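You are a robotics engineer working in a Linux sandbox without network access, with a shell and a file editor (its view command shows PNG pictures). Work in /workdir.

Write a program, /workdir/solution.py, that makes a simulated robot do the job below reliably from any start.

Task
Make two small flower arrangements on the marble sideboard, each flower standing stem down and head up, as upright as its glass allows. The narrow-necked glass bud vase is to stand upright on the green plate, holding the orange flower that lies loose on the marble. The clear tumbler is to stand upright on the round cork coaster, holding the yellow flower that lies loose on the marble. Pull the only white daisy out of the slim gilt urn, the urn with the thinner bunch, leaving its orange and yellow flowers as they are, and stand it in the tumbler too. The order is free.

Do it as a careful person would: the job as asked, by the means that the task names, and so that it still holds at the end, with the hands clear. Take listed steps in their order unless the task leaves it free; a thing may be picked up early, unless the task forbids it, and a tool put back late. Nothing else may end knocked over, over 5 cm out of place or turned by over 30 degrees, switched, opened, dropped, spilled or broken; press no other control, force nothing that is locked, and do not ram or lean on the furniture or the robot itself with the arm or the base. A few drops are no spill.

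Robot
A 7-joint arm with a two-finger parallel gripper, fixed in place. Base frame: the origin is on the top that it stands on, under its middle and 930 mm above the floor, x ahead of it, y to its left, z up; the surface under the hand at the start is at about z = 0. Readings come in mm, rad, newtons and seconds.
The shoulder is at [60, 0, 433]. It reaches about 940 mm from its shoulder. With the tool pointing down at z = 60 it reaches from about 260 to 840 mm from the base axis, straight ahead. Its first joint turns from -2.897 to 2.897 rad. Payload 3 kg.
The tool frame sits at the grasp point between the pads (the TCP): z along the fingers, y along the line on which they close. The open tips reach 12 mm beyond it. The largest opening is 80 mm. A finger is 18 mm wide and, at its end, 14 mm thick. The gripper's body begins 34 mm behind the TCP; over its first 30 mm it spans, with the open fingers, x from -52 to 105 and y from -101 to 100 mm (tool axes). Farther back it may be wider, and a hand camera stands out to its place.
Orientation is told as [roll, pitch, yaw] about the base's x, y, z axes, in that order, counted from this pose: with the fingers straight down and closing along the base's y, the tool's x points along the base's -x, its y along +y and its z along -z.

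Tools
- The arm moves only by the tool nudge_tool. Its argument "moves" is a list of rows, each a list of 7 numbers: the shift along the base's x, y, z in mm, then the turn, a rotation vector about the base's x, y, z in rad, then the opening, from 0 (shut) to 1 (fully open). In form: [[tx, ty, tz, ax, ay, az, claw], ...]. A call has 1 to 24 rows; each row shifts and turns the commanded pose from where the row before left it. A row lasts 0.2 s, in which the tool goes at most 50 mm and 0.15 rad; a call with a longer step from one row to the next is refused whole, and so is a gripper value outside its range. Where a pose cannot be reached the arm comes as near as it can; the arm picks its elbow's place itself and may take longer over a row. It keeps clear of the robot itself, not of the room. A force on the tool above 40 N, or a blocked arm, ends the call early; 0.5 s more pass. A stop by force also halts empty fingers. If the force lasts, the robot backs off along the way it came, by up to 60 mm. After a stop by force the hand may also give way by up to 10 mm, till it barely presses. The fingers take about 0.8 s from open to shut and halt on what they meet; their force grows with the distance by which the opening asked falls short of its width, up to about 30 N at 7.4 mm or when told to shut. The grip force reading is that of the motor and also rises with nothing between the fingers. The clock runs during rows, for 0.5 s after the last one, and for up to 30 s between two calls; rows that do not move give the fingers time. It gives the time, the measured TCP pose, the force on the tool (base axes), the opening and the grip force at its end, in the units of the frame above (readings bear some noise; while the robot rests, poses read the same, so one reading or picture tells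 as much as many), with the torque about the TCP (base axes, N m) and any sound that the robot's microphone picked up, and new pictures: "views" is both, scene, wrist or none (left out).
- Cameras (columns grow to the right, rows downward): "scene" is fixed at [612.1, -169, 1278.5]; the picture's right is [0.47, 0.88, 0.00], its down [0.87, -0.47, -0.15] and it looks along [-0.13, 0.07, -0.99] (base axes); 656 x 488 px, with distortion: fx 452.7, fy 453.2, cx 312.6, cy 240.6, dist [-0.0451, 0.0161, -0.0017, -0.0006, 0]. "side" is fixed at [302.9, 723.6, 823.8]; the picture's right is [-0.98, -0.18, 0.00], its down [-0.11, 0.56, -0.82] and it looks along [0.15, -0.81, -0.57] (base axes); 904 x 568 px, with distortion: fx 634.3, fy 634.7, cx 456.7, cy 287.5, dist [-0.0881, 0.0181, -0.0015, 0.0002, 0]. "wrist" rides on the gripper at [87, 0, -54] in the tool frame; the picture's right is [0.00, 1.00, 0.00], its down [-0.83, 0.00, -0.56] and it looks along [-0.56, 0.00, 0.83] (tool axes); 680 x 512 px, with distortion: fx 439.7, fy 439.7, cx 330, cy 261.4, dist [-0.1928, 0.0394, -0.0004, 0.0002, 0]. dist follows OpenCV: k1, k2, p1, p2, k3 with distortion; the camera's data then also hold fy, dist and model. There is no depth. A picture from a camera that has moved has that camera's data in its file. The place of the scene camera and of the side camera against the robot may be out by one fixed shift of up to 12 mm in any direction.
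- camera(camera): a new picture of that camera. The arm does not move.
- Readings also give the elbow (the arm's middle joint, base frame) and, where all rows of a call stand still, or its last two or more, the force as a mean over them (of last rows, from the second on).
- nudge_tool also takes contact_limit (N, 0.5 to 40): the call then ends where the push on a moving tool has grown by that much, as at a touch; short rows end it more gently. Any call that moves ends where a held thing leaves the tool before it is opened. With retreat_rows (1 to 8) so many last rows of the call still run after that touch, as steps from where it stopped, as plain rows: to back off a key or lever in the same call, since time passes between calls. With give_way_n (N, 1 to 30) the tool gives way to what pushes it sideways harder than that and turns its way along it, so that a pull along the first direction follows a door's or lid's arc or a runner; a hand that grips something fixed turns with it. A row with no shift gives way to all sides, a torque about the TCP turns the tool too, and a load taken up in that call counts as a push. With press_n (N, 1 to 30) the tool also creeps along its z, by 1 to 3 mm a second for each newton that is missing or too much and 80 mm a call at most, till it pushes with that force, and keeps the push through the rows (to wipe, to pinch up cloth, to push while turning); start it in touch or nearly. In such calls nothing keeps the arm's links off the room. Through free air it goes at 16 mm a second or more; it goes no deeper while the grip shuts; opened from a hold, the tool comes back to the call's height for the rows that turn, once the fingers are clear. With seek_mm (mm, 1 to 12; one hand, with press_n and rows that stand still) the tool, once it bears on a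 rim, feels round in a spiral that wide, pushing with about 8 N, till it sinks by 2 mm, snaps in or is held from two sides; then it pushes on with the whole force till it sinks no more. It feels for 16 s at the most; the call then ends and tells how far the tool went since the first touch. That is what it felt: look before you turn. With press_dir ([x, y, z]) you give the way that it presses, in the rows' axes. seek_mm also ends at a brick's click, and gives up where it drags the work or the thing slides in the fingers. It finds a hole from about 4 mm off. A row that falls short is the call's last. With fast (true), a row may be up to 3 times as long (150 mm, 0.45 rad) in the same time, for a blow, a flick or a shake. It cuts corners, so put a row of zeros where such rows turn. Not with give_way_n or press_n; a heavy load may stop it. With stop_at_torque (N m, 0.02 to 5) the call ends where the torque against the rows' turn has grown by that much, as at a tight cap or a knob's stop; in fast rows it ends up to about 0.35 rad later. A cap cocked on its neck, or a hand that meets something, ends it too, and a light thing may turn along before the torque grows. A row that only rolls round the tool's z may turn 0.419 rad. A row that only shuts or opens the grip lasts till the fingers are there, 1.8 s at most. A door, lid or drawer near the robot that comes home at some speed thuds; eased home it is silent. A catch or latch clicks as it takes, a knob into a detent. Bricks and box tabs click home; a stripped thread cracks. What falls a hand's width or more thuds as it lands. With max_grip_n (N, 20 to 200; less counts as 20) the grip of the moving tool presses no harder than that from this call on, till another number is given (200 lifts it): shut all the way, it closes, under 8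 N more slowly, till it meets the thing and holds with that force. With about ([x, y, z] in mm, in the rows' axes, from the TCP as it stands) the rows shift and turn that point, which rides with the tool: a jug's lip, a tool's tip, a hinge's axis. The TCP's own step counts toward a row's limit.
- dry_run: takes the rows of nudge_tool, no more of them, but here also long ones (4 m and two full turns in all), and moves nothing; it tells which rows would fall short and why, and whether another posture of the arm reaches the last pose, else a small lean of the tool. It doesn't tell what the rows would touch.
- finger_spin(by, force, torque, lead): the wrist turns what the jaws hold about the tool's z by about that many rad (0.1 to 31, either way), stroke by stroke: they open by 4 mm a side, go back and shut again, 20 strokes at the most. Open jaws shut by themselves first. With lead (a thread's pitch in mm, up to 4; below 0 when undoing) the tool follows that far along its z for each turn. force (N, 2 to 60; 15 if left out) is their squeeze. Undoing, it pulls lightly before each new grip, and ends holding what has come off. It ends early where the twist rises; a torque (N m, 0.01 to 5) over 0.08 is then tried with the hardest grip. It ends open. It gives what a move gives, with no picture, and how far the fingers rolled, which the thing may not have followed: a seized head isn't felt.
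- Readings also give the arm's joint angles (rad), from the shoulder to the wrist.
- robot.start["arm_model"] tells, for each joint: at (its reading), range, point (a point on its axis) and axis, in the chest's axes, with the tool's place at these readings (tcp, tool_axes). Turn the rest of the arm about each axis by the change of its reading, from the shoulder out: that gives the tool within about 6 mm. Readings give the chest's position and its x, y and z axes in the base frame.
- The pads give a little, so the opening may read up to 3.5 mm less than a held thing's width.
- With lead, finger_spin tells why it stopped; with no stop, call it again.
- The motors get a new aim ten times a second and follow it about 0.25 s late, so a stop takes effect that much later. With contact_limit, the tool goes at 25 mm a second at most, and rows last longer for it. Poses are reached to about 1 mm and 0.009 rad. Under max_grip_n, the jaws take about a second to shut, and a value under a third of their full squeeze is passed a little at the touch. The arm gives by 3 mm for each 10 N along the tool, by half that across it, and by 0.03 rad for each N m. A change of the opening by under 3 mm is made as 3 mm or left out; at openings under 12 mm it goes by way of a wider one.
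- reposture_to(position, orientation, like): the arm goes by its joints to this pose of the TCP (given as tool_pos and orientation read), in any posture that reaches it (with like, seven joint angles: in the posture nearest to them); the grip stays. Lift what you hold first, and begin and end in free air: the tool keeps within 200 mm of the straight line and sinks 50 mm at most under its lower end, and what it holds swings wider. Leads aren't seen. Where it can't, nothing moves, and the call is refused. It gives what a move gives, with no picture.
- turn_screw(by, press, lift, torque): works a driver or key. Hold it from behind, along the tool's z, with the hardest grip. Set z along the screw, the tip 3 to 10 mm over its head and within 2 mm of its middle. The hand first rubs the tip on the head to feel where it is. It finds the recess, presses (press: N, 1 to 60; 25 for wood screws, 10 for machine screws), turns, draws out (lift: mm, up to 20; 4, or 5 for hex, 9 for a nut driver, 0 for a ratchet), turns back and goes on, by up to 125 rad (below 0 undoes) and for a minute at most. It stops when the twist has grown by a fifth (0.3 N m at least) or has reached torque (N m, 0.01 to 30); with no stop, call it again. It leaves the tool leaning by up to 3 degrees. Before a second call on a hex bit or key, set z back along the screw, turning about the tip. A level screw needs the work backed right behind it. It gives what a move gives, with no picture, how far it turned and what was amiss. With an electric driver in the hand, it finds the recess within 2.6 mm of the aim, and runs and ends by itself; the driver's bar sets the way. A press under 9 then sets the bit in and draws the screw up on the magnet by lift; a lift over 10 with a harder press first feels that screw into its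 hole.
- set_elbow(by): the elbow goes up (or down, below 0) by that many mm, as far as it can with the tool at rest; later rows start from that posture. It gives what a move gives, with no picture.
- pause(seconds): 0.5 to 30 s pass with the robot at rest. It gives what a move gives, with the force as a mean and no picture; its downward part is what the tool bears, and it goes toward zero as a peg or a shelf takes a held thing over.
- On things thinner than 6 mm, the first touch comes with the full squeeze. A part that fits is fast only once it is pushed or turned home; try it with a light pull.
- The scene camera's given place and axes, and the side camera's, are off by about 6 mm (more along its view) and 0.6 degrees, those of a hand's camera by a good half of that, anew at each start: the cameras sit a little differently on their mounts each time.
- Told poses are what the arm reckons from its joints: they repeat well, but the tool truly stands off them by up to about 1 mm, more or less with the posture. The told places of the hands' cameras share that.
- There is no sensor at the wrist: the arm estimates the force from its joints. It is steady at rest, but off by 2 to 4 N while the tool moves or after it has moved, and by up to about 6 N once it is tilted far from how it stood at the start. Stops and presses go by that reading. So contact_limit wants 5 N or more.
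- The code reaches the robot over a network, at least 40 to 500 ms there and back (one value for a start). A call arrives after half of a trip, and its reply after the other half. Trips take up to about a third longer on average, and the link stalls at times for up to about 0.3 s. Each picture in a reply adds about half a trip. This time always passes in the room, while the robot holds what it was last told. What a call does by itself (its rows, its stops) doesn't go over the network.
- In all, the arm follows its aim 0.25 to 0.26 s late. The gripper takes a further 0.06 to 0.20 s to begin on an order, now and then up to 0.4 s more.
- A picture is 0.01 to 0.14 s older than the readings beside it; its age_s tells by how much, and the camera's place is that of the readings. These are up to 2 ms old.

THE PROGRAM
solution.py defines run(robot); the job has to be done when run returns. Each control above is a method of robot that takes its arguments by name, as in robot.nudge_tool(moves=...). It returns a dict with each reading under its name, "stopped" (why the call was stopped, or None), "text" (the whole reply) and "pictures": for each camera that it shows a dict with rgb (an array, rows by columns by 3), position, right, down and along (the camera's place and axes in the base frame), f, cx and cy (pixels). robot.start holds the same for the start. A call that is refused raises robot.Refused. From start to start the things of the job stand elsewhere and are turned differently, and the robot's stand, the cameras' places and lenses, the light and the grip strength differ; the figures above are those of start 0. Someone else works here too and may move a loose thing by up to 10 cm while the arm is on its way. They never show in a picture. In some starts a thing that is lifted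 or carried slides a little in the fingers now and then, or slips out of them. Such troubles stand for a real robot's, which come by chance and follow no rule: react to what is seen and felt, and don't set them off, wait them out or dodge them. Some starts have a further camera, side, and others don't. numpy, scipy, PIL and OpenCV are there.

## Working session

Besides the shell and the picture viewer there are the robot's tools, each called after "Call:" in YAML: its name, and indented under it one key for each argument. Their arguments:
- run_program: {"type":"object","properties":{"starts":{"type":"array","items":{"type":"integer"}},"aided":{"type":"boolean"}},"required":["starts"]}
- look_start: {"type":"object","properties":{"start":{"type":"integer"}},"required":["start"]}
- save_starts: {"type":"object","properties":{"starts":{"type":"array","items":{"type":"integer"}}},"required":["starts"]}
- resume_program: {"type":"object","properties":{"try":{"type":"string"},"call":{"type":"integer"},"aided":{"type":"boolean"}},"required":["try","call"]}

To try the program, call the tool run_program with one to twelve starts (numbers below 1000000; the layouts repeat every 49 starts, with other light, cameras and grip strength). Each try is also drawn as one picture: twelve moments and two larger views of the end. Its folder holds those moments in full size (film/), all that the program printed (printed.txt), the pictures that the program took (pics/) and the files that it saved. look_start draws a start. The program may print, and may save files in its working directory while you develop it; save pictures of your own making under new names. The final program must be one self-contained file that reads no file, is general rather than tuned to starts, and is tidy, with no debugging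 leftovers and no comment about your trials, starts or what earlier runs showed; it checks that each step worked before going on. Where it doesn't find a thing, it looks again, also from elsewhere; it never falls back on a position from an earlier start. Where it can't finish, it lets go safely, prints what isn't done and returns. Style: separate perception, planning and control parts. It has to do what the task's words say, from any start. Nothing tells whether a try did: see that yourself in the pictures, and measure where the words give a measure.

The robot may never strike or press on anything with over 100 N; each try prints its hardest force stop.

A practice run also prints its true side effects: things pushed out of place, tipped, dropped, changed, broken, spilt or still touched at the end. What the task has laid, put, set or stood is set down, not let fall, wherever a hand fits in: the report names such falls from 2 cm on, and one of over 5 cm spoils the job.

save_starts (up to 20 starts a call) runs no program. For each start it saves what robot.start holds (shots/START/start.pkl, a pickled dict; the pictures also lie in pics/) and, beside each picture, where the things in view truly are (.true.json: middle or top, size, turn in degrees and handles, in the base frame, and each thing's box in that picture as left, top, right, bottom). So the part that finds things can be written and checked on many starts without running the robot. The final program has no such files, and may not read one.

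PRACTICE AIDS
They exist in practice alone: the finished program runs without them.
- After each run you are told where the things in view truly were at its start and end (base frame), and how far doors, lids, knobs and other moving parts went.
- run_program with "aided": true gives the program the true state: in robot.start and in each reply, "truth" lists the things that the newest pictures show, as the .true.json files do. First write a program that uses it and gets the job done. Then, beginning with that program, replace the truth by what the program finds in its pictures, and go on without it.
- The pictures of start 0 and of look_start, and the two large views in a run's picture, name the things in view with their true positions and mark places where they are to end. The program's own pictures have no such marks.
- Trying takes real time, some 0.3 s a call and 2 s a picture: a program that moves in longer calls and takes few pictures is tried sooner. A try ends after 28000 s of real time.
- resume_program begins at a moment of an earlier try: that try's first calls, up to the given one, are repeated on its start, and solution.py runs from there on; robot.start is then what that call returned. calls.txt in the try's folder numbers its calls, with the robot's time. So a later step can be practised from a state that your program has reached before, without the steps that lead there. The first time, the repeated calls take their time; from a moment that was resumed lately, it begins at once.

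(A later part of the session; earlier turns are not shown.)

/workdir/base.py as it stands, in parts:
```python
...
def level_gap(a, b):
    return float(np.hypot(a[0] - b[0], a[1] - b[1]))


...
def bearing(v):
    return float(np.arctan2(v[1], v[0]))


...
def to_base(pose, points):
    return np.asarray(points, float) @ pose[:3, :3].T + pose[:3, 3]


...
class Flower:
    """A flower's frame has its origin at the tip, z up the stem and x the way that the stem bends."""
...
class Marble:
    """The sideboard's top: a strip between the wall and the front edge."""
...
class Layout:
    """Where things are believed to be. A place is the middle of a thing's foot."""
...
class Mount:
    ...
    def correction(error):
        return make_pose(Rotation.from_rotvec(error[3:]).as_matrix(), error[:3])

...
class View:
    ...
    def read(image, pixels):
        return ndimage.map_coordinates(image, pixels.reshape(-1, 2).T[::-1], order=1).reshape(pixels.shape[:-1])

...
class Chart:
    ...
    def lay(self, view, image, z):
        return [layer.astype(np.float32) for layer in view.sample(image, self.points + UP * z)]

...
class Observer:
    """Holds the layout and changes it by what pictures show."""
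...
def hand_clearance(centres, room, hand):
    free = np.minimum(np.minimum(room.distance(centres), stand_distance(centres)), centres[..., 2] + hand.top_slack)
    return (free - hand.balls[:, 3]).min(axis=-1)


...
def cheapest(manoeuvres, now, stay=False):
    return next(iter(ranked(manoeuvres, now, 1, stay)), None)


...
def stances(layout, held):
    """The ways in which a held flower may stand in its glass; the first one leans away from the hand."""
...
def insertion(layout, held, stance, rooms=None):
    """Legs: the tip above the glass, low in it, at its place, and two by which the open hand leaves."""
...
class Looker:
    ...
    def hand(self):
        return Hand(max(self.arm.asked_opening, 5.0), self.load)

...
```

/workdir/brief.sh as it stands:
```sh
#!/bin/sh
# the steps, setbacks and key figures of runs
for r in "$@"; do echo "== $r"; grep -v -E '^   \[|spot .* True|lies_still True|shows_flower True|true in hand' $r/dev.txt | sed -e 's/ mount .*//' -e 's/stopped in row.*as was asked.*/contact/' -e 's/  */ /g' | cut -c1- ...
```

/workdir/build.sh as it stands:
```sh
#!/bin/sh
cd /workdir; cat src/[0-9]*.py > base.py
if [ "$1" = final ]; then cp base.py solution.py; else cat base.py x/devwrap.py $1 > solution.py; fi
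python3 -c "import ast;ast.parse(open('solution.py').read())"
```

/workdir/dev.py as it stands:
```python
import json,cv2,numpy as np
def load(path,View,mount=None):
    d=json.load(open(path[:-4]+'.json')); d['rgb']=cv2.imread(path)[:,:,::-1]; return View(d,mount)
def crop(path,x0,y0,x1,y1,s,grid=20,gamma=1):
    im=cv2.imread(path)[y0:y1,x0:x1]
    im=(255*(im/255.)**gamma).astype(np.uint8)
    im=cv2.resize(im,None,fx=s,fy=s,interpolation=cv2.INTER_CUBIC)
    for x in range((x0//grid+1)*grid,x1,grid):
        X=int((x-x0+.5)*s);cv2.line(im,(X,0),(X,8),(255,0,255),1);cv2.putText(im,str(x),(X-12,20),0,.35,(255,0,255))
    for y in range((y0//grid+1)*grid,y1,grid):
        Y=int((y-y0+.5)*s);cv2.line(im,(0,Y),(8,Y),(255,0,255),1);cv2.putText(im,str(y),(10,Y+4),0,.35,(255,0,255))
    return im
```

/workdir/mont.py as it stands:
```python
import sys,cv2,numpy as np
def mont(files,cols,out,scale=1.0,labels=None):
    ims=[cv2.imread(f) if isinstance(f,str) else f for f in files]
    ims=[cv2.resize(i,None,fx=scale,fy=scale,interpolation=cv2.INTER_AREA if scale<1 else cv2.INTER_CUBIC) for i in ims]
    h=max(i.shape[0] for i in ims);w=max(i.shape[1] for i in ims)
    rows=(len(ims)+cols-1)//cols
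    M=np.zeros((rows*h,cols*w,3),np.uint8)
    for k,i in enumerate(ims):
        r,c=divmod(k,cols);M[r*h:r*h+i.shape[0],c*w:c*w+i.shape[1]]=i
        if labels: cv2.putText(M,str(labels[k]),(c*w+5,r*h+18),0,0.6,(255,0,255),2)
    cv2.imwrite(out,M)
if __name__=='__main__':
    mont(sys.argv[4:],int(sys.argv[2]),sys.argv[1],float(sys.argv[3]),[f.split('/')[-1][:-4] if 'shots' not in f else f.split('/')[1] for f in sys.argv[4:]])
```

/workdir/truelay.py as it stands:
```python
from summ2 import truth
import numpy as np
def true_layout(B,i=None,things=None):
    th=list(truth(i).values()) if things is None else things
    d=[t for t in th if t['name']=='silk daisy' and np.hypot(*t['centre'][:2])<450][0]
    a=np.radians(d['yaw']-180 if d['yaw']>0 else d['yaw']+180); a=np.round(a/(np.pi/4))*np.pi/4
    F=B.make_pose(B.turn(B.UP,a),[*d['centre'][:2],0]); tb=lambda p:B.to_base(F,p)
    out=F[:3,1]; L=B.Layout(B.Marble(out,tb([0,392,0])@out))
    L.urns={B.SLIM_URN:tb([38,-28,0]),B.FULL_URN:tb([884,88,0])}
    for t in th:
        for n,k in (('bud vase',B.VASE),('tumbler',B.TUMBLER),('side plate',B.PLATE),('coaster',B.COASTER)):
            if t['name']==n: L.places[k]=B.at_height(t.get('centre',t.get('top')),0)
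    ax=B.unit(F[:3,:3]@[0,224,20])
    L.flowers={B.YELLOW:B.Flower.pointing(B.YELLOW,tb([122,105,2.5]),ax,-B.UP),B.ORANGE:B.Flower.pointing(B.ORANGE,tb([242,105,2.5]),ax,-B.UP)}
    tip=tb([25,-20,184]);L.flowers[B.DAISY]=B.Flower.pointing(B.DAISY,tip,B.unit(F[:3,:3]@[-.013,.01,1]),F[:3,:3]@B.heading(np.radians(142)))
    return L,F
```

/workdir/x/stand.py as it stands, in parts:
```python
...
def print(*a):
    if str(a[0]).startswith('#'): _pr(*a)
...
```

View /workdir/v/a.png

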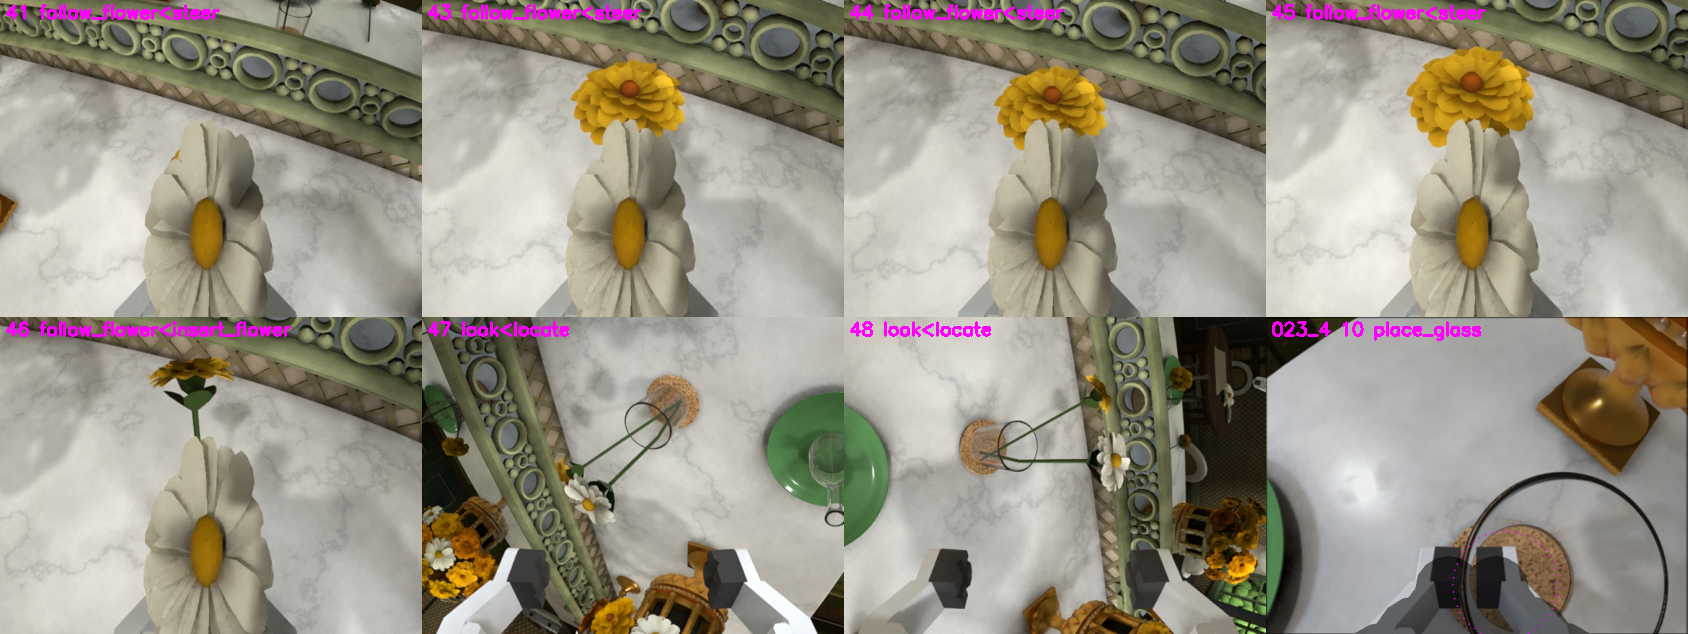

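```bash
cd /workdir && ./brief.sh runs/022_start2 | grep -v -E "^ match .* 0.00 tilt" | sed -n '68,135p' | cut -c1-110
```

```text
 match white daisy tumbler 2 0.75 0.79 tilt 9.2 tip [13.5 16.9 0. ] true tilt 9 off [ 16.7 21.1 -24. ]
pick_flower yellow flower t 413 cpu 30
 match yellow flower None 1 0.94 0.63 tilt 84.8 tip [ 253.1 -550.9 2.5] true tilt 85 off [ 1.8 -1.8 -0.2]
 match yellow flower None 2 0.88 0.74 tilt 84.8 tip [ 253.1 -550.8 2.5] true tilt 85 off [ 1.6 -1.5 -0.2]
insert_flower yellow flower t 436 cpu 31
 track [0. 0. 0. 0. 0.] 0.58 tilt 84.8 true tilt 85 off [ 0.9 -1.5 0.1]
 track [ 0.2 -0.3 -3.9 -0.2 -2.4] 0.31 tilt 99.1 true tilt 98 off [ 0.7 -0.3 2.4]
 begin the tumbler cost 11.0 posture off 0.01
 track [-4.6 0.3 -7.5 -0.3 -3.2] 0.26 tilt 8.2 true tilt 8 off [-0.7 0.9 -0.9]
 track [-4.8 0.7 -7.6 -0.3 -1.3] 0.25 tilt 10.1 true tilt 10 off [-0.7 -0.4 -1.6]
 track [-5. 0.6 -7.7 -0.4 -3.6] 0.26 tilt 10.1 true tilt 10 off [ 0.2 0.4 -0.8]
 track [-4.7 0.3 -7.8 -0.2 -2.2] 0.26 tilt 4.7 true tilt 5 off [-0.7 1. -1.1]
 touch 5.1 contact
 track [-4.9 0.6 -7.7 -0.2 -3.6] 0.26 tilt 4.7 true tilt 5 off [ 0. 0.8 -1.1]
inspect tumbler t 491 cpu 35
 match white daisy tumbler 2 0.04 0.46 tilt 12.0 tip [ 24.2 -19.3 0. ] true tilt 97 off [ -33. -258.6 89. ]
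 begin a place to look from cost 2.7 posture off 0.03
 match white daisy tumbler 3 0.03 0.30 tilt 8.7 tip [ 17.7 -25.1 0. ] true tilt 97 off [ -42.4 -258.6 90.2]
 begin a place to look from cost 3.2 posture off 0.01
 match white daisy tumbler 4 -0.00 0.31 tilt 14.4 tip [ 15.5 -23.5 0. ] true tilt 97 off [ -40.3 -267.5 87.9]
Setback: the white daisy is not where it was.
search t 514 cpu 37
 begin a place to look from cost 2.7 posture off 0.01
 begin a place to look from cost 2.6 posture off 0.10
Setback: not found: white daisy.
search t 611 cpu 45
 match white daisy None 2 0.70 0.01 tilt 90.0 tip [ 228.3 -376.3 2.5] 
 match white daisy None 2 0.83 0.02 tilt 90.0 tip [ 340.4 -335.6 2.5] 
 begin a place to look from cost 2.7 posture off 0.02
 begin a place to look from cost 2.6 posture off 0.03
Setback: not found: white daisy.
inspect bud vase t 704 cpu 53
pick_flower orange flower t 715 cpu 53
 match orange flower None 1 0.96 0.70 tilt 84.8 tip [ 252.9 -360.1 2.5] true tilt 85 off [ 0.5 -1.9 -0.2]
 match orange flower None 2 0.88 0.83 tilt 84.8 tip [ 253.1 -359.9 2.5] true tilt 85 off [ 0.6 -1.6 -0.2]
insert_flower orange flower t 741 cpu 54
 track [ 0.2 0.3 -2.1 -0.1 -2.4] 0.52 tilt 87.0 true tilt 87 off [ 0.1 -1.2 0.5]
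 track [ 0.6 0.4 -4.6 -0.1 -4.7] 0.36 tilt 95.1 true tilt 95 off [ 0.4 -0.3 1.4]
 track [ 0.8 1.5 -5.9 -0.2 -6.6] 0.24 tilt 1.6 true tilt 3 off [1.4 0.4 0.6]
 track [ 1. 1. -6. -0.2 -4.6] 0.25 tilt 0.2 true tilt 1 off [1.5 0.5 0.9]
 track [ 0.9 1. -6.2 -0.2 -4.3] 0.25 tilt 0.5 true tilt 1 off [1.3 0.5 1.2]
 track [ 0.6 1.1 -6.3 -0.2 -5.8] 0.25 tilt 0.3 true tilt 1 off [1.2 0.4 1. ]
 touch 7.8 contact
 track [ 0.8 1. -6.3 -0.2 -6.4] 0.25 tilt 0.4 true tilt 1 off [2.1 0.2 0.9]
inspect bud vase t 787 cpu 57
 match orange flower bud vase 2 0.70 0.93 tilt 0.4 tip [-0.3 -3.5 0. ] true tilt 1 off [ 2.3 -3.6 -0.5]
inspect tumbler t 800 cpu 58
Setback: the yellow flower is not where it was.
search t 825 cpu 61
 match white daisy None 2 0.77 0.48 tilt 90.0 tip [ 331.7 -324.7 2.5] true tilt 97 off [-19.9 7.2 -38.5]
 begin a place to look from cost 2.7 posture off 0.06
 begin a place to look from cost 2.6 posture off 0.07
Setback: not found: yellow flower.
search t 924 cpu 72
 begin a place to look from cost 2.7 posture off 0.06
 begin a place to look from cost 2.6 posture off 0.02
Setback: not found: yellow flower.
search t 1015 cpu 79
 begin a place to look from cost 2.7 posture off 0.05
 begin a place to look from cost 2.6 posture off 0.06
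Setback: not found: yellow flower.
go_to_lookout t 1110 cpu 86
Not done: the yellow flower does not stand upright in the tumbler; the white daisy does not stand upright in t
END t 1114.6
```

```bash
cd /workdir && cat > t.py <<'E'
from ds import *
from mont import mont
L=lg.read('runs/022_start2'); ims=[];lab=[]
for e in L:
    if 455<e['t']<512:
        tb=np.array([366,-625,0]); print(e['label'],round(e['t']),e['pose'][:3,3]-tb,e['pose'][:3,2].round(2).tolist(),[(t['name'][-5:],t['tilt'],(t['centre']-tb).tolist()) for t in e['things'] if t['name'] in('silk daisy','spare silk marigold') and B.level_gap(t['centre'],tb)<400 and t['centre'][0]>150])
        ims.append(e['file']); lab.append(e['label'])
mont(ims[:8],4,'v/a.png',0.62,lab[:8])
E
python3 t.py
```

```text
70 follow_flower<insert_flower 463 [-37.4  23.3 291.8] [0.23, -0.95, 0.2] [('igold', 85, [-2.0, 310.0, 13.0]), ('daisy', 9, [6.0, 11.0, 155.0]), ('igold', 8, [-27.0, 17.0, 231.0])]
71 follow_flower<steer 466 [-39.3  24.9 295.6] [0.23, -0.94, 0.25] [('igold', 85, [-2.0, 310.0, 13.0]), ('daisy', 9, [6.0, 11.0, 155.0]), ('igold', 10, [-28.0, 16.0, 236.0])]
72 follow_flower<steer 472 [-39.3  24.7 207.6] [0.22, -0.94, 0.25] [('igold', 85, [-2.0, 310.0, 13.0]), ('daisy', 9, [6.0, 11.0, 155.0]), ('igold', 10, [-29.0, 15.0, 147.0])]
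73 follow_flower<steer 476 [-36.1  23.9 199.1] [0.24, -0.95, 0.19] [('igold', 85, [-2.0, 310.0, 13.0]), ('daisy', 9, [6.0, 11.0, 155.0]), ('igold', 5, [-30.0, 17.0, 138.0])]
74 follow_flower<insert_flower 479 [-36.5  24.1 192.2] [0.24, -0.95, 0.19] [('igold', 85, [-2.0, 310.0, 13.0]), ('daisy', 9, [5.0, 12.0, 155.0]), ('igold', 5, [-31.0, 17.0, 131.0])]
75 look<locate 498 [ 88.1 148.6 397.2] [-0.16, -0.28, -0.95] [('igold', 85, [-18.0, 329.0, 13.0]), ('daisy', 97, [72.0, 218.0, 41.0]), ('daisy', 1, [283.0, -157.0, 253.0])]
76 look<locate 502 [-57.7 176.3 386. ] [-0.07, -0.52, -0.85] [('igold', 85, [-18.0, 329.0, 13.0]), ('daisy', 97, [72.0, 218.0, 41.0])]
77 look<study 511 [132.8  10.9 387.5] [-0.37, -0.16, -0.92] [('igold', 85, [-18.0, 329.0, 13.0]), ('daisy', 97, [72.0, 218.0, 41.0]), ('daisy', 1, [283.0, -157.0, 253.0])]
```

View /workdir/v/a.png

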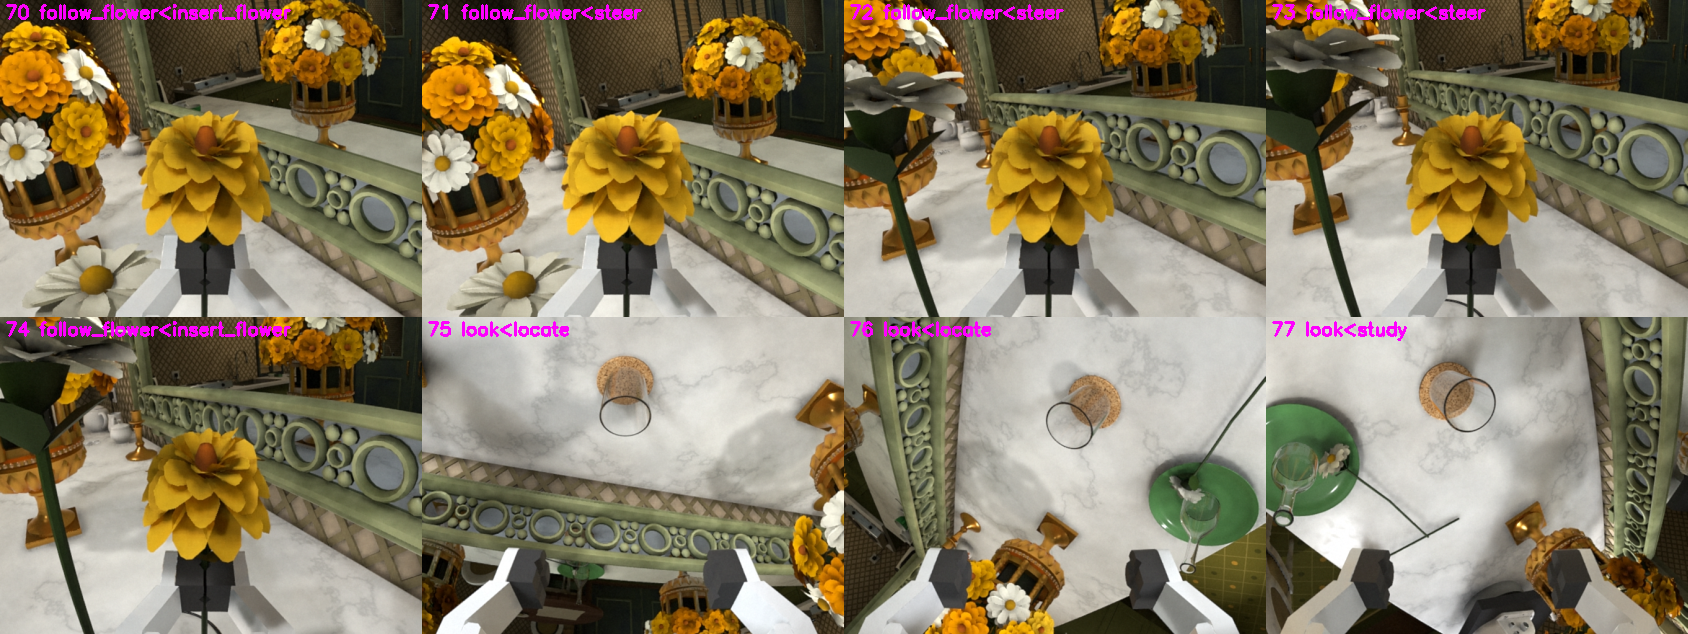

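```bash
cd /workdir && cat >> ds.py <<'E'
def layout_of(e):
    T={t.name:t for t in B.THINGS+(B.SWAY,)}
    return B.Layout(B.Marble(*e['marble']),{T[k]:v for k,v in e['urns'].items()},{T[k]:v for k,v in e['places'].items()},{T[k]:B.Flower(T[k],v) for k,v in e['flowers'].items()})
def obs(e):
    o=B.Observer(); o.layout=layout_of(e); o.mount.error=e['mount']; o.mount.pose=o.mount.correction(e['mount']); return o
def leg_gaps(m): return [round(float(B.hand_clearance(B.to_base(l.pose,l.hand.balls[:,:3]),l.room,l.hand))) for l in m.legs]
E
./build.sh; cat > t.py <<'E'
from ds import *
L=lg.read('runs/022_start1'); e=[e for e in L if 526<e['t']<534][-1]; lay=layout_of(e); print(e['label'],e['places'].keys())
held=B.Flower(B.DAISY,e['flower']); y=lay.flowers[B.YELLOW]; print(y.tip-lay.places[B.TUMBLER],np.degrees(B.bearing(y.axis)))
for s in B.stances(lay,held):
    m=B.insertion(lay,held,s); c=B.cheapest([m],e['joints'])
    print(round(np.degrees(B.bearing(s.out))),round(s.cost,1),leg_gaps(m),c and round(c.cost,1))
E
python3 t.py
```

```text
93 follow_flower<insert_flower dict_keys(['green plate', 'cork coaster', 'bud vase', 'tumbler'])
[-9.1 27.4 12. ] -63.79487321961385
0 6.7 [29, 3, 35, -15, -15] None
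15 5.1 [30, 2, 39, -13, -12] None
30 3.8 [37, 1, 46, -1, 1] None
45 2.6 [41, 1, 58, 27, 34] None
60 1.7 [42, 0, 86, 73, 73] None
75 1.0 [43, -1, 95, 60, 116] None
90 0.4 [44, 0, 97, 64, 162] None
105 0.1 [44, 1, 109, 88, 159] None
120 0.0 [44, 2, 108, 94, 114] None
135 0.1 [44, 3, 108, 78, 73] None
150 0.4 [44, 5, 98, 51, 45] None
165 0.9 [43, 6, 76, 25, 24] None
180 1.6 [42, 8, 68, 13, 12] None
-165 2.5 [41, 9, 75, 25, 25] None
-150 3.6 [40, 9, 53, 37, 25] None
-135 4.9 [39, 9, 33, 13, -3] None
-120 6.5 [27, 9, 20, -13, -31] None
-105 8.2 [13, 8, 19, -29, -49] None
-90 10.1 [11, 6, 4, -31, -50] None
-75 12.3 [20, -7, -13, -19, -37] None
-60 14.6 [26, -9, -15, -7, -23] None
-45 12.6 [34, -3, 1, 7, 7] None
-30 10.4 [35, 0, 19, 20, 31] None
-15 8.5 [36, 2, 23, 10, 12] None
```

```bash
cd /workdir && wc -l src/* && cat src/36_moves*
```

```text
    19 src/00_head.py
   114 src/10_geometry.py
   184 src/15_things.py
   202 src/20_camera.py
   158 src/22_rounds.py
   140 src/24_flowers.py
    66 src/26_held.py
   145 src/28_observer.py
   112 src/30_arm.py
   172 src/32_room.py
   226 src/34_search.py
   300 src/36_moves.py
    94 src/40_control.py
   403 src/50_job.py
  2335 total
# =============================================================================
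# Planning: where to look from
# =============================================================================

CAMERA_AT, CAMERA_ALONG = np.array([86.7, 0.0, -53.7]), unit([-0.562, 0.0, 0.827])
AROUND = np.radians(np.arange(0, 360, 15))
SIGHT_PAST_FINGERS, SIGHT_PAST_BLOOM = 0.12, 0.39    # how far above the picture's middle to aim


def camera_pose(eye, along, right, raised=SIGHT_PAST_FINGERS):
    """The tool pose that puts the wrist camera at a point, sighting along a direction."""
    sideways = np.array([0.0, 1.0, 0.0])
    axes = tool_axes(along, right) @ tool_axes(turn(sideways, raised) @ CAMERA_ALONG, sideways).T
    return make_pose(axes, eye - axes @ CAMERA_AT)


def lookout_pose(azimuth):
    """A pose high and close to the robot's own axis, from which it sees as far as it can reach."""
    return camera_pose(heading(azimuth) * 280 + UP * 800, leaning(azimuth, 0.42), heading(azimuth), 0.15)


def look_options(layout, target, distance, hand, tilts, ignore=(), unlike=(), raised=SIGHT_PAST_FINGERS):
    """Poses from which the wrist camera sees a target with bare marble behind it.

    Sights like those of some earlier views are avoided; things to ignore may be in the way of the sight.
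    """
    room, sight_room = room_of(layout), room_of(layout, [*ignore, PLATE, COASTER])
    options = []
    for tilt, tilt_cost in tilts:
        for azimuth in AROUND[::2] if tilt else AROUND[:1]:
            along = leaning(azimuth, tilt)
            eye, ground = target - along * distance, target + along * target[2] / np.cos(tilt)
            if eye @ layout.marble.along < 60:
                continue
            line = np.linspace(eye, ground, 30)
            gap = min(sight_room.distance(line).min(), stand_distance(line).min() + 20)
            cost = tilt_cost + 3 * np.clip(1 - gap / 60, 0, 2) ** 2 + 3 * (not layout.marble.holds(ground, 30))
            cost += sum(8 * max(1 - angle_between(along, target - view.eye) / 0.7, 0) for view in unlike)
            for roll in AROUND[::3]:
                right = turn(along, roll) @ heading(azimuth + np.pi / 2)
                pose = camera_pose(eye, along, right, raised)
                same_roll = sum(0.5 * (1 + right @ view.pose[:3, 0]) for view in unlike[-2:])
                options.append(Manoeuvre([Leg(pose, room, hand)], cost + same_roll + 0.3 * (1 + pose[2, 2])))
    return options


# =============================================================================
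# Planning: moving a glass
# =============================================================================

APPROACH_OPENING = {VASE: 64.0, TUMBLER: 36.0}
SPINS = np.radians([0, 25, -25, 50, -50, 80, -80, 110, -110, 145, -145])


def glass_grips(glass, foot):
    """Tool poses, with costs, that hold the vase by its neck or the tumbler by its wall.

    The hand tilts so that its camera keeps looking down on the rim.
    """
    for azimuth in AROUND:
        for tilt in np.radians([0, 15, 25, 35, 45, 55] + [68, 80] * (glass is VASE)):
            axes = tool_axes(leaning(azimuth, tilt), heading(azimuth - np.pi / 2))
            cost = 1.2 * (tilt - 0.2) ** 2
            if glass is VASE:
                yield make_pose(axes, foot + UP * (glass.height - 20) - axes[:, 2] * PAD_MIDDLE), cost
                continue
            for outward in (axes[:, 1], -axes[:, 1]):
                on_wall = turn(np.cross(UP, outward), TUMBLER_TAPER) @ axes
                wall = foot + outward * (glass.radius - 1.6) + UP * (glass.height - 11)
                yield make_pose(on_wall, wall - on_wall[:, 2] * PAD_MIDDLE), cost


def glass_approach(glass, grip):
    """The two poses by which the open hand comes to a grip, and leaves it."""
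    if glass is VASE:
        return shifted(grip, -grip[:3, 2] * 50 + UP * 20), shifted(grip, -grip[:3, 2] * 25)
    return shifted(grip, -grip[:3, 2] * 30 + UP * 40), shifted(grip, UP * 30)


def glass_picks(layout, glass, goal):
    """Legs: before the glass, just before it, at it, lifted."""
    foot, room = layout.places[glass], room_of(layout, [glass])
    whole_room, free_room = room_of(layout), room_of(layout, [glass, *layout.kinds_in(glass)])
    open_hand = Hand(APPROACH_OPENING[glass])
    options = []
    for grip, cost in glass_grips(glass, foot):
        far, near = glass_approach(glass, grip)
        full_hand = Hand(20.0, glass_load(layout, glass, grip), near_top=True)
        at_goal = min(0.15 * spin ** 2 + stretch_cost(greatest_bend(carried(grip, foot, goal, spin))) for spin in SPINS)
        legs = [Leg(far, whole_room, open_hand), Leg(near, room, open_hand), Leg(grip, room, open_hand),
                Leg(shifted(grip, UP * 20), free_room, full_hand)]
        options.append(Manoeuvre(legs, cost + at_goal / 2))
    return options


def carried(pose, foot, place, spin):
    """The tool's pose once the foot of the glass that it holds is at a place, spun about the upright."""
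    return shifted(turned_about(pose, about_z(spin), foot), place - foot)


def glass_carries(layout, glass, load, pose, foot, goal):
    """Ways to carry a held glass upright to a goal, no higher than need be.

    The last four legs: over the goal, set down, and two by which the open hand leaves.
    """
    carrying, setting, leaving = Hand(20.0, load, near_top=True), Hand(20.0), Hand(APPROACH_OPENING[glass])
    aloft = [glass, *layout.kinds_in(glass)]
    room, low_room = room_of(layout, aloft), room_of(layout, [*aloft, PLATE, COASTER])
    across = unit(np.cross(goal - foot, UP))
    options = []
    for spin in SPINS:
        down = carried(pose, foot, goal, spin)
        far, near = glass_approach(glass, down)
        ending = [Leg(down, room, setting), Leg(near, room, leaving), Leg(far, room, leaving)]
        if not np.isfinite(least_cost(Manoeuvre(ending))):
            continue
        for height in (40.0, 80.0, 125.0, 185.0):
            for detour in (0, 70, -70, 140, -140):
                start, end = at_height(foot, height), at_height(goal, height)
                middle = (start + end) / 2 + across * detour
                route = [start, (start + middle) / 2, middle, (middle + end) / 2, end]
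                legs = [Leg(carried(pose, foot, place, spin * k / 4), low_room, carrying) for k, place in enumerate(route)]
                cost = 0.15 * spin ** 2 + (height - 40) / 25 + abs(detour) / 150 + 5 * (not layout.marble.holds(middle, 60))
                options.append(Manoeuvre([Leg(pose, low_room, setting)] + legs + ending, cost))
    return options


def plan_glass_pick(layout, glass, goal, now):
    """The pick from which a glass can best be carried to a goal."""
    def carry(pick):
        grip, lifted = pick.poses[2:]
        foot = layout.places[glass] + lifted[:3, 3] - grip[:3, 3]
        carries = glass_carries(layout, glass, glass_load(layout, glass, grip), lifted, foot, goal)
        return cheapest(carries, pick.last_joints, stay=True)
    return best_with_sequel(ranked(glass_picks(layout, glass, goal), now, 16), carry)


# =============================================================================
# Planning: moving a flower
# =============================================================================

STEM_OPENING, HEAD_OPENING = 32.0, 64.0
OPEN_TIPS = np.array([(x, side * (STEM_OPENING / 2 + 14), 12.0) for x in (-9, 9) for side in (-1, 1)])
DAISY_HOLD_IN_URN = 218.0

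# How far from the tumbler's axis a stem stands at the floor and at the rim. A flower stays up only
# with its tip near the wall that it rests on, and the daisy only with its bend turned inward.
TUMBLER_STANCE = {YELLOW: (28.0, 34.3), DAISY: (19.5, 34.3)}
SPLAY = 0.1     # extra lean on the way down, which keeps two heads apart


@dataclass
class Stance:
    """A flower as it is to stand, and the way from its glass's axis to the wall that it rests on."""
    flower: Flower
    out: np.ndarray
    cost: float = 0.0


def stem_grip(flower, distance, axes):
    return make_pose(axes, flower.at(distance) - axes[:, 2] * PAD_MIDDLE)


def stem_picks(layout, flower):
    """Picks of a flower that lies, or leans in a glass, with the camera on the side of its head.

    Legs: before the stem, at it, and two by which the flower comes free.
    """
    glass, stem = layout.holder_of(flower), flower.upper_axis
    room, hand = room_of(layout, [flower.kind]), Hand(STEM_OPENING, near_top=glass is None)
    square = tool_axes(-np.cross(stem, np.cross(UP, stem)), np.cross(stem, UP))
    rolls = np.radians([0, 12, -12, 24, -24]) if glass is None else wrap(AROUND)
    options = []
    for pitch in np.radians([0, 10, -10, 20]):
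        for roll in rolls:
            for nearer in (0.0, 10.0):
                axes = turn(stem, roll) @ turn(square[:, 1], -pitch) @ square
                grip = stem_grip(flower, flower.kind.hold - nearer, axes)
                tips = to_base(grip, OPEN_TIPS)
                raised = max((layout.surface(tips) + 2.0 - tips[:, 2]).max(), 0.0)
                if raised > 5.0:
                    continue
                grip = shifted(grip, -axes[:, 2] * raised)
                full = Hand(5.0, flower_load(flower.in_frame(grip)), near_top=True)
                if glass is None:
                    half_way, free = UP * 35, UP * 70
                else:
                    half_way = flower.axis * (glass.height - glass.floor - 12) / flower.axis[2] + UP * 3
                    free = half_way + UP * 45
                legs = [Leg(shifted(grip, -axes[:, 2] * 70), room, hand), Leg(grip, room, hand),
                        Leg(shifted(grip, half_way), room, hand), Leg(shifted(grip, free), room, full)]
                cost = 12 * pitch ** 2 + (8 if glass is None else 1) * roll ** 2 + nearer / 10 + raised / 3
                options.append(Manoeuvre(legs, cost))
    return options


def urn_picks(layout, daisy):
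    """Picks of the daisy's stem from over the middle of the bunch, with the camera on top.

    Legs: before the stem, at it, drawn out of the holder, above the bunch.
    """
    room, hand = room_of(layout, [DAISY]), Hand(STEM_OPENING)
    options = []
    for aside in np.radians([0, 8, -8, 16, -16, 25, -25]):
        azimuth = bearing(daisy.frame[:3, 0]) + aside
        for pitch in np.radians([30, 34, 38, 42]):
            along = leaning(azimuth, np.pi / 2 - pitch)
            grip = stem_grip(daisy, DAISY_HOLD_IN_URN, tool_axes(along, np.cross(along, daisy.upper_axis)))
            lifts = [HOLDER_TOP - HOLDER_FLOOR + 15, BUNCH_TOP - HOLDER_FLOOR + 25]
            poses = [shifted(grip, -heading(azimuth) * 35 + UP * 14), grip] + [shifted(grip, UP * lift) for lift in lifts]
            options.append(Manoeuvre([Leg(pose, room, hand) for pose in poses], 3 * aside ** 2 + 6 * (pitch - np.radians(30))))
    return options


def realigned(poses, old, new):
    """Poses that were planned round one estimate of a flower, moved to another."""
    hold = old.at(old.kind.hold)
    motion = shifted(turned_about(np.eye(4), turn_between(old.upper_axis, new.upper_axis), hold), new.at(new.kind.hold) - hold)
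    return [motion @ pose for pose in poses]


def pinched(held):
    """A flower in the tool frame, once the closing pads have turned and pushed its stem into their plane."""
    stem = held.upper_axis
    between = held.head + stem * ((UP * PAD_MIDDLE - held.head) @ stem)
    motion = turned_about(np.eye(4), turn_between(stem, stem * [1, 0, 1]), between)
    return held.moved(shifted(motion, -between * [0, 1, 0]))


def stances(layout, held):
    """The ways in which a held flower may stand in its glass; the first one leans away from the hand."""
    kind, glass = held.kind, GLASS_FOR[held.kind]
    floor = layout.places[glass] + UP * glass.floor
    if glass is VASE:
        return [Stance(Flower.pointing(kind, floor, UP, heading(azimuth)), np.zeros(3)) for azimuth in AROUND]
    others = [f for f in layout.flowers.values() if f.kind is not kind and layout.holder_of(f) is glass]
    at_floor, at_rim = TUMBLER_STANCE[kind]
    fingers = 0.0 if kind.bend else bearing(held.frame[2, :2])
    found = []
    for azimuth in AROUND:
        out = heading(azimuth)
        axis = unit(out * (at_rim - at_floor) + UP * (glass.height - glass.floor - 1))
        crowding = sum(1.5 * (np.pi - angle_between(out, at_height(f.at(f.kind.knee) - floor, 0))) ** 2 for f in others)
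        for spin in [np.pi] if kind.bend else AROUND[::3]:
            flower = Flower.pointing(kind, floor + out * at_floor, axis, heading(azimuth + spin - fingers))
            found.append(Stance(flower, out, crowding + (0 if others else 1.2 * (1 - np.cos(spin)))))
    return found


def insertion(layout, held, stance, rooms=None):
    """Legs: the tip above the glass, low in it, at its place, and two by which the open hand leaves."""
    kind, glass, flower, out = held.kind, GLASS_FOR[held.kind], stance.flower, stance.out
    room, open_room = rooms or insertion_rooms(layout, kind)
    down = flower.frame @ np.linalg.inv(held.frame)
    rim = flower.at(glass.height - glass.floor)
    low = shifted(turned_about(down, turn(np.cross(UP, out), SPLAY), rim), UP * 14 - out * 6)
    back = -unit(at_height(down[:3, 2], 0))
    full, upper = Hand(5.0, flower_load(held), True), Hand(5.0, flower_load(held, kind.hold))
    legs = [Leg(shifted(low, UP * (glass.height - glass.floor + 10)), open_room, full), Leg(low, open_room, full),
            Leg(down, room, upper), Leg(shifted(down, back * 55), room, Hand(STEM_OPENING)),
            Leg(shifted(down, back * 75 + UP * 130), room, Hand(HEAD_OPENING))]
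    return Manoeuvre(legs, stance.cost, stance)


def insertion_rooms(layout, kind):
    return room_of(layout, [kind]), room_of(layout, [kind, GLASS_FOR[kind], PLATE, COASTER])


def plan_insertion(layout, held, now):
    rooms = insertion_rooms(layout, held.kind)
    return cheapest([insertion(layout, held, stance, rooms) for stance in stances(layout, held)], now)


def retreats(layout, pose):
    """Ways to draw back on the level, out from under a flower that might sink after the hand, and then to rise."""
    room, hand, options = room_of(layout), Hand(HEAD_OPENING), []
    for aside in (0.0, 0.35, -0.35, 0.7, -0.7):
        for length in (150.0, 110.0, 70.0, 20.0):
            away = shifted(pose, heading(bearing(-pose[:3, 2]) + aside) * length)
            legs = [Leg(pose, room, Hand(STEM_OPENING)), Leg(away, room, hand), Leg(shifted(away, UP * 130), room, hand)]
            options.append(Manoeuvre(legs, 2 * aside ** 2 + (150 - length) / 30))
    return options


def lay_downs(layout, held):
    """Ways to lay a held flower on the bare marble. Legs: above its place, at it, the open hand risen."""
    room, full = room_of(layout), Hand(5.0, flower_load(held), near_top=True)
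    in_tool, span = tool_axes(held.head - held.tip, np.array([0, 1.0, 0])), norm(held.head - held.tip)
    options = []
    for tip in Chart.over(layout.marble, 90.0).points.reshape(-1, 3) + UP * STEM_RADIUS:
        for azimuth in AROUND[::3]:
            chord = heading(azimuth) * span + UP * (RESTING_HEAD - STEM_RADIUS)
            if layout.marble.holds([tip, tip + chord], 90).all():
                axes = tool_axes(chord, heading(azimuth - np.pi / 2)) @ in_tool.T
                down = make_pose(axes, tip - axes @ held.tip)
                above = shifted(down, UP * 70)
                options.append(Manoeuvre([Leg(above, room, full), Leg(down, room, full), Leg(above, room, Hand(STEM_OPENING))]))
    return options
```

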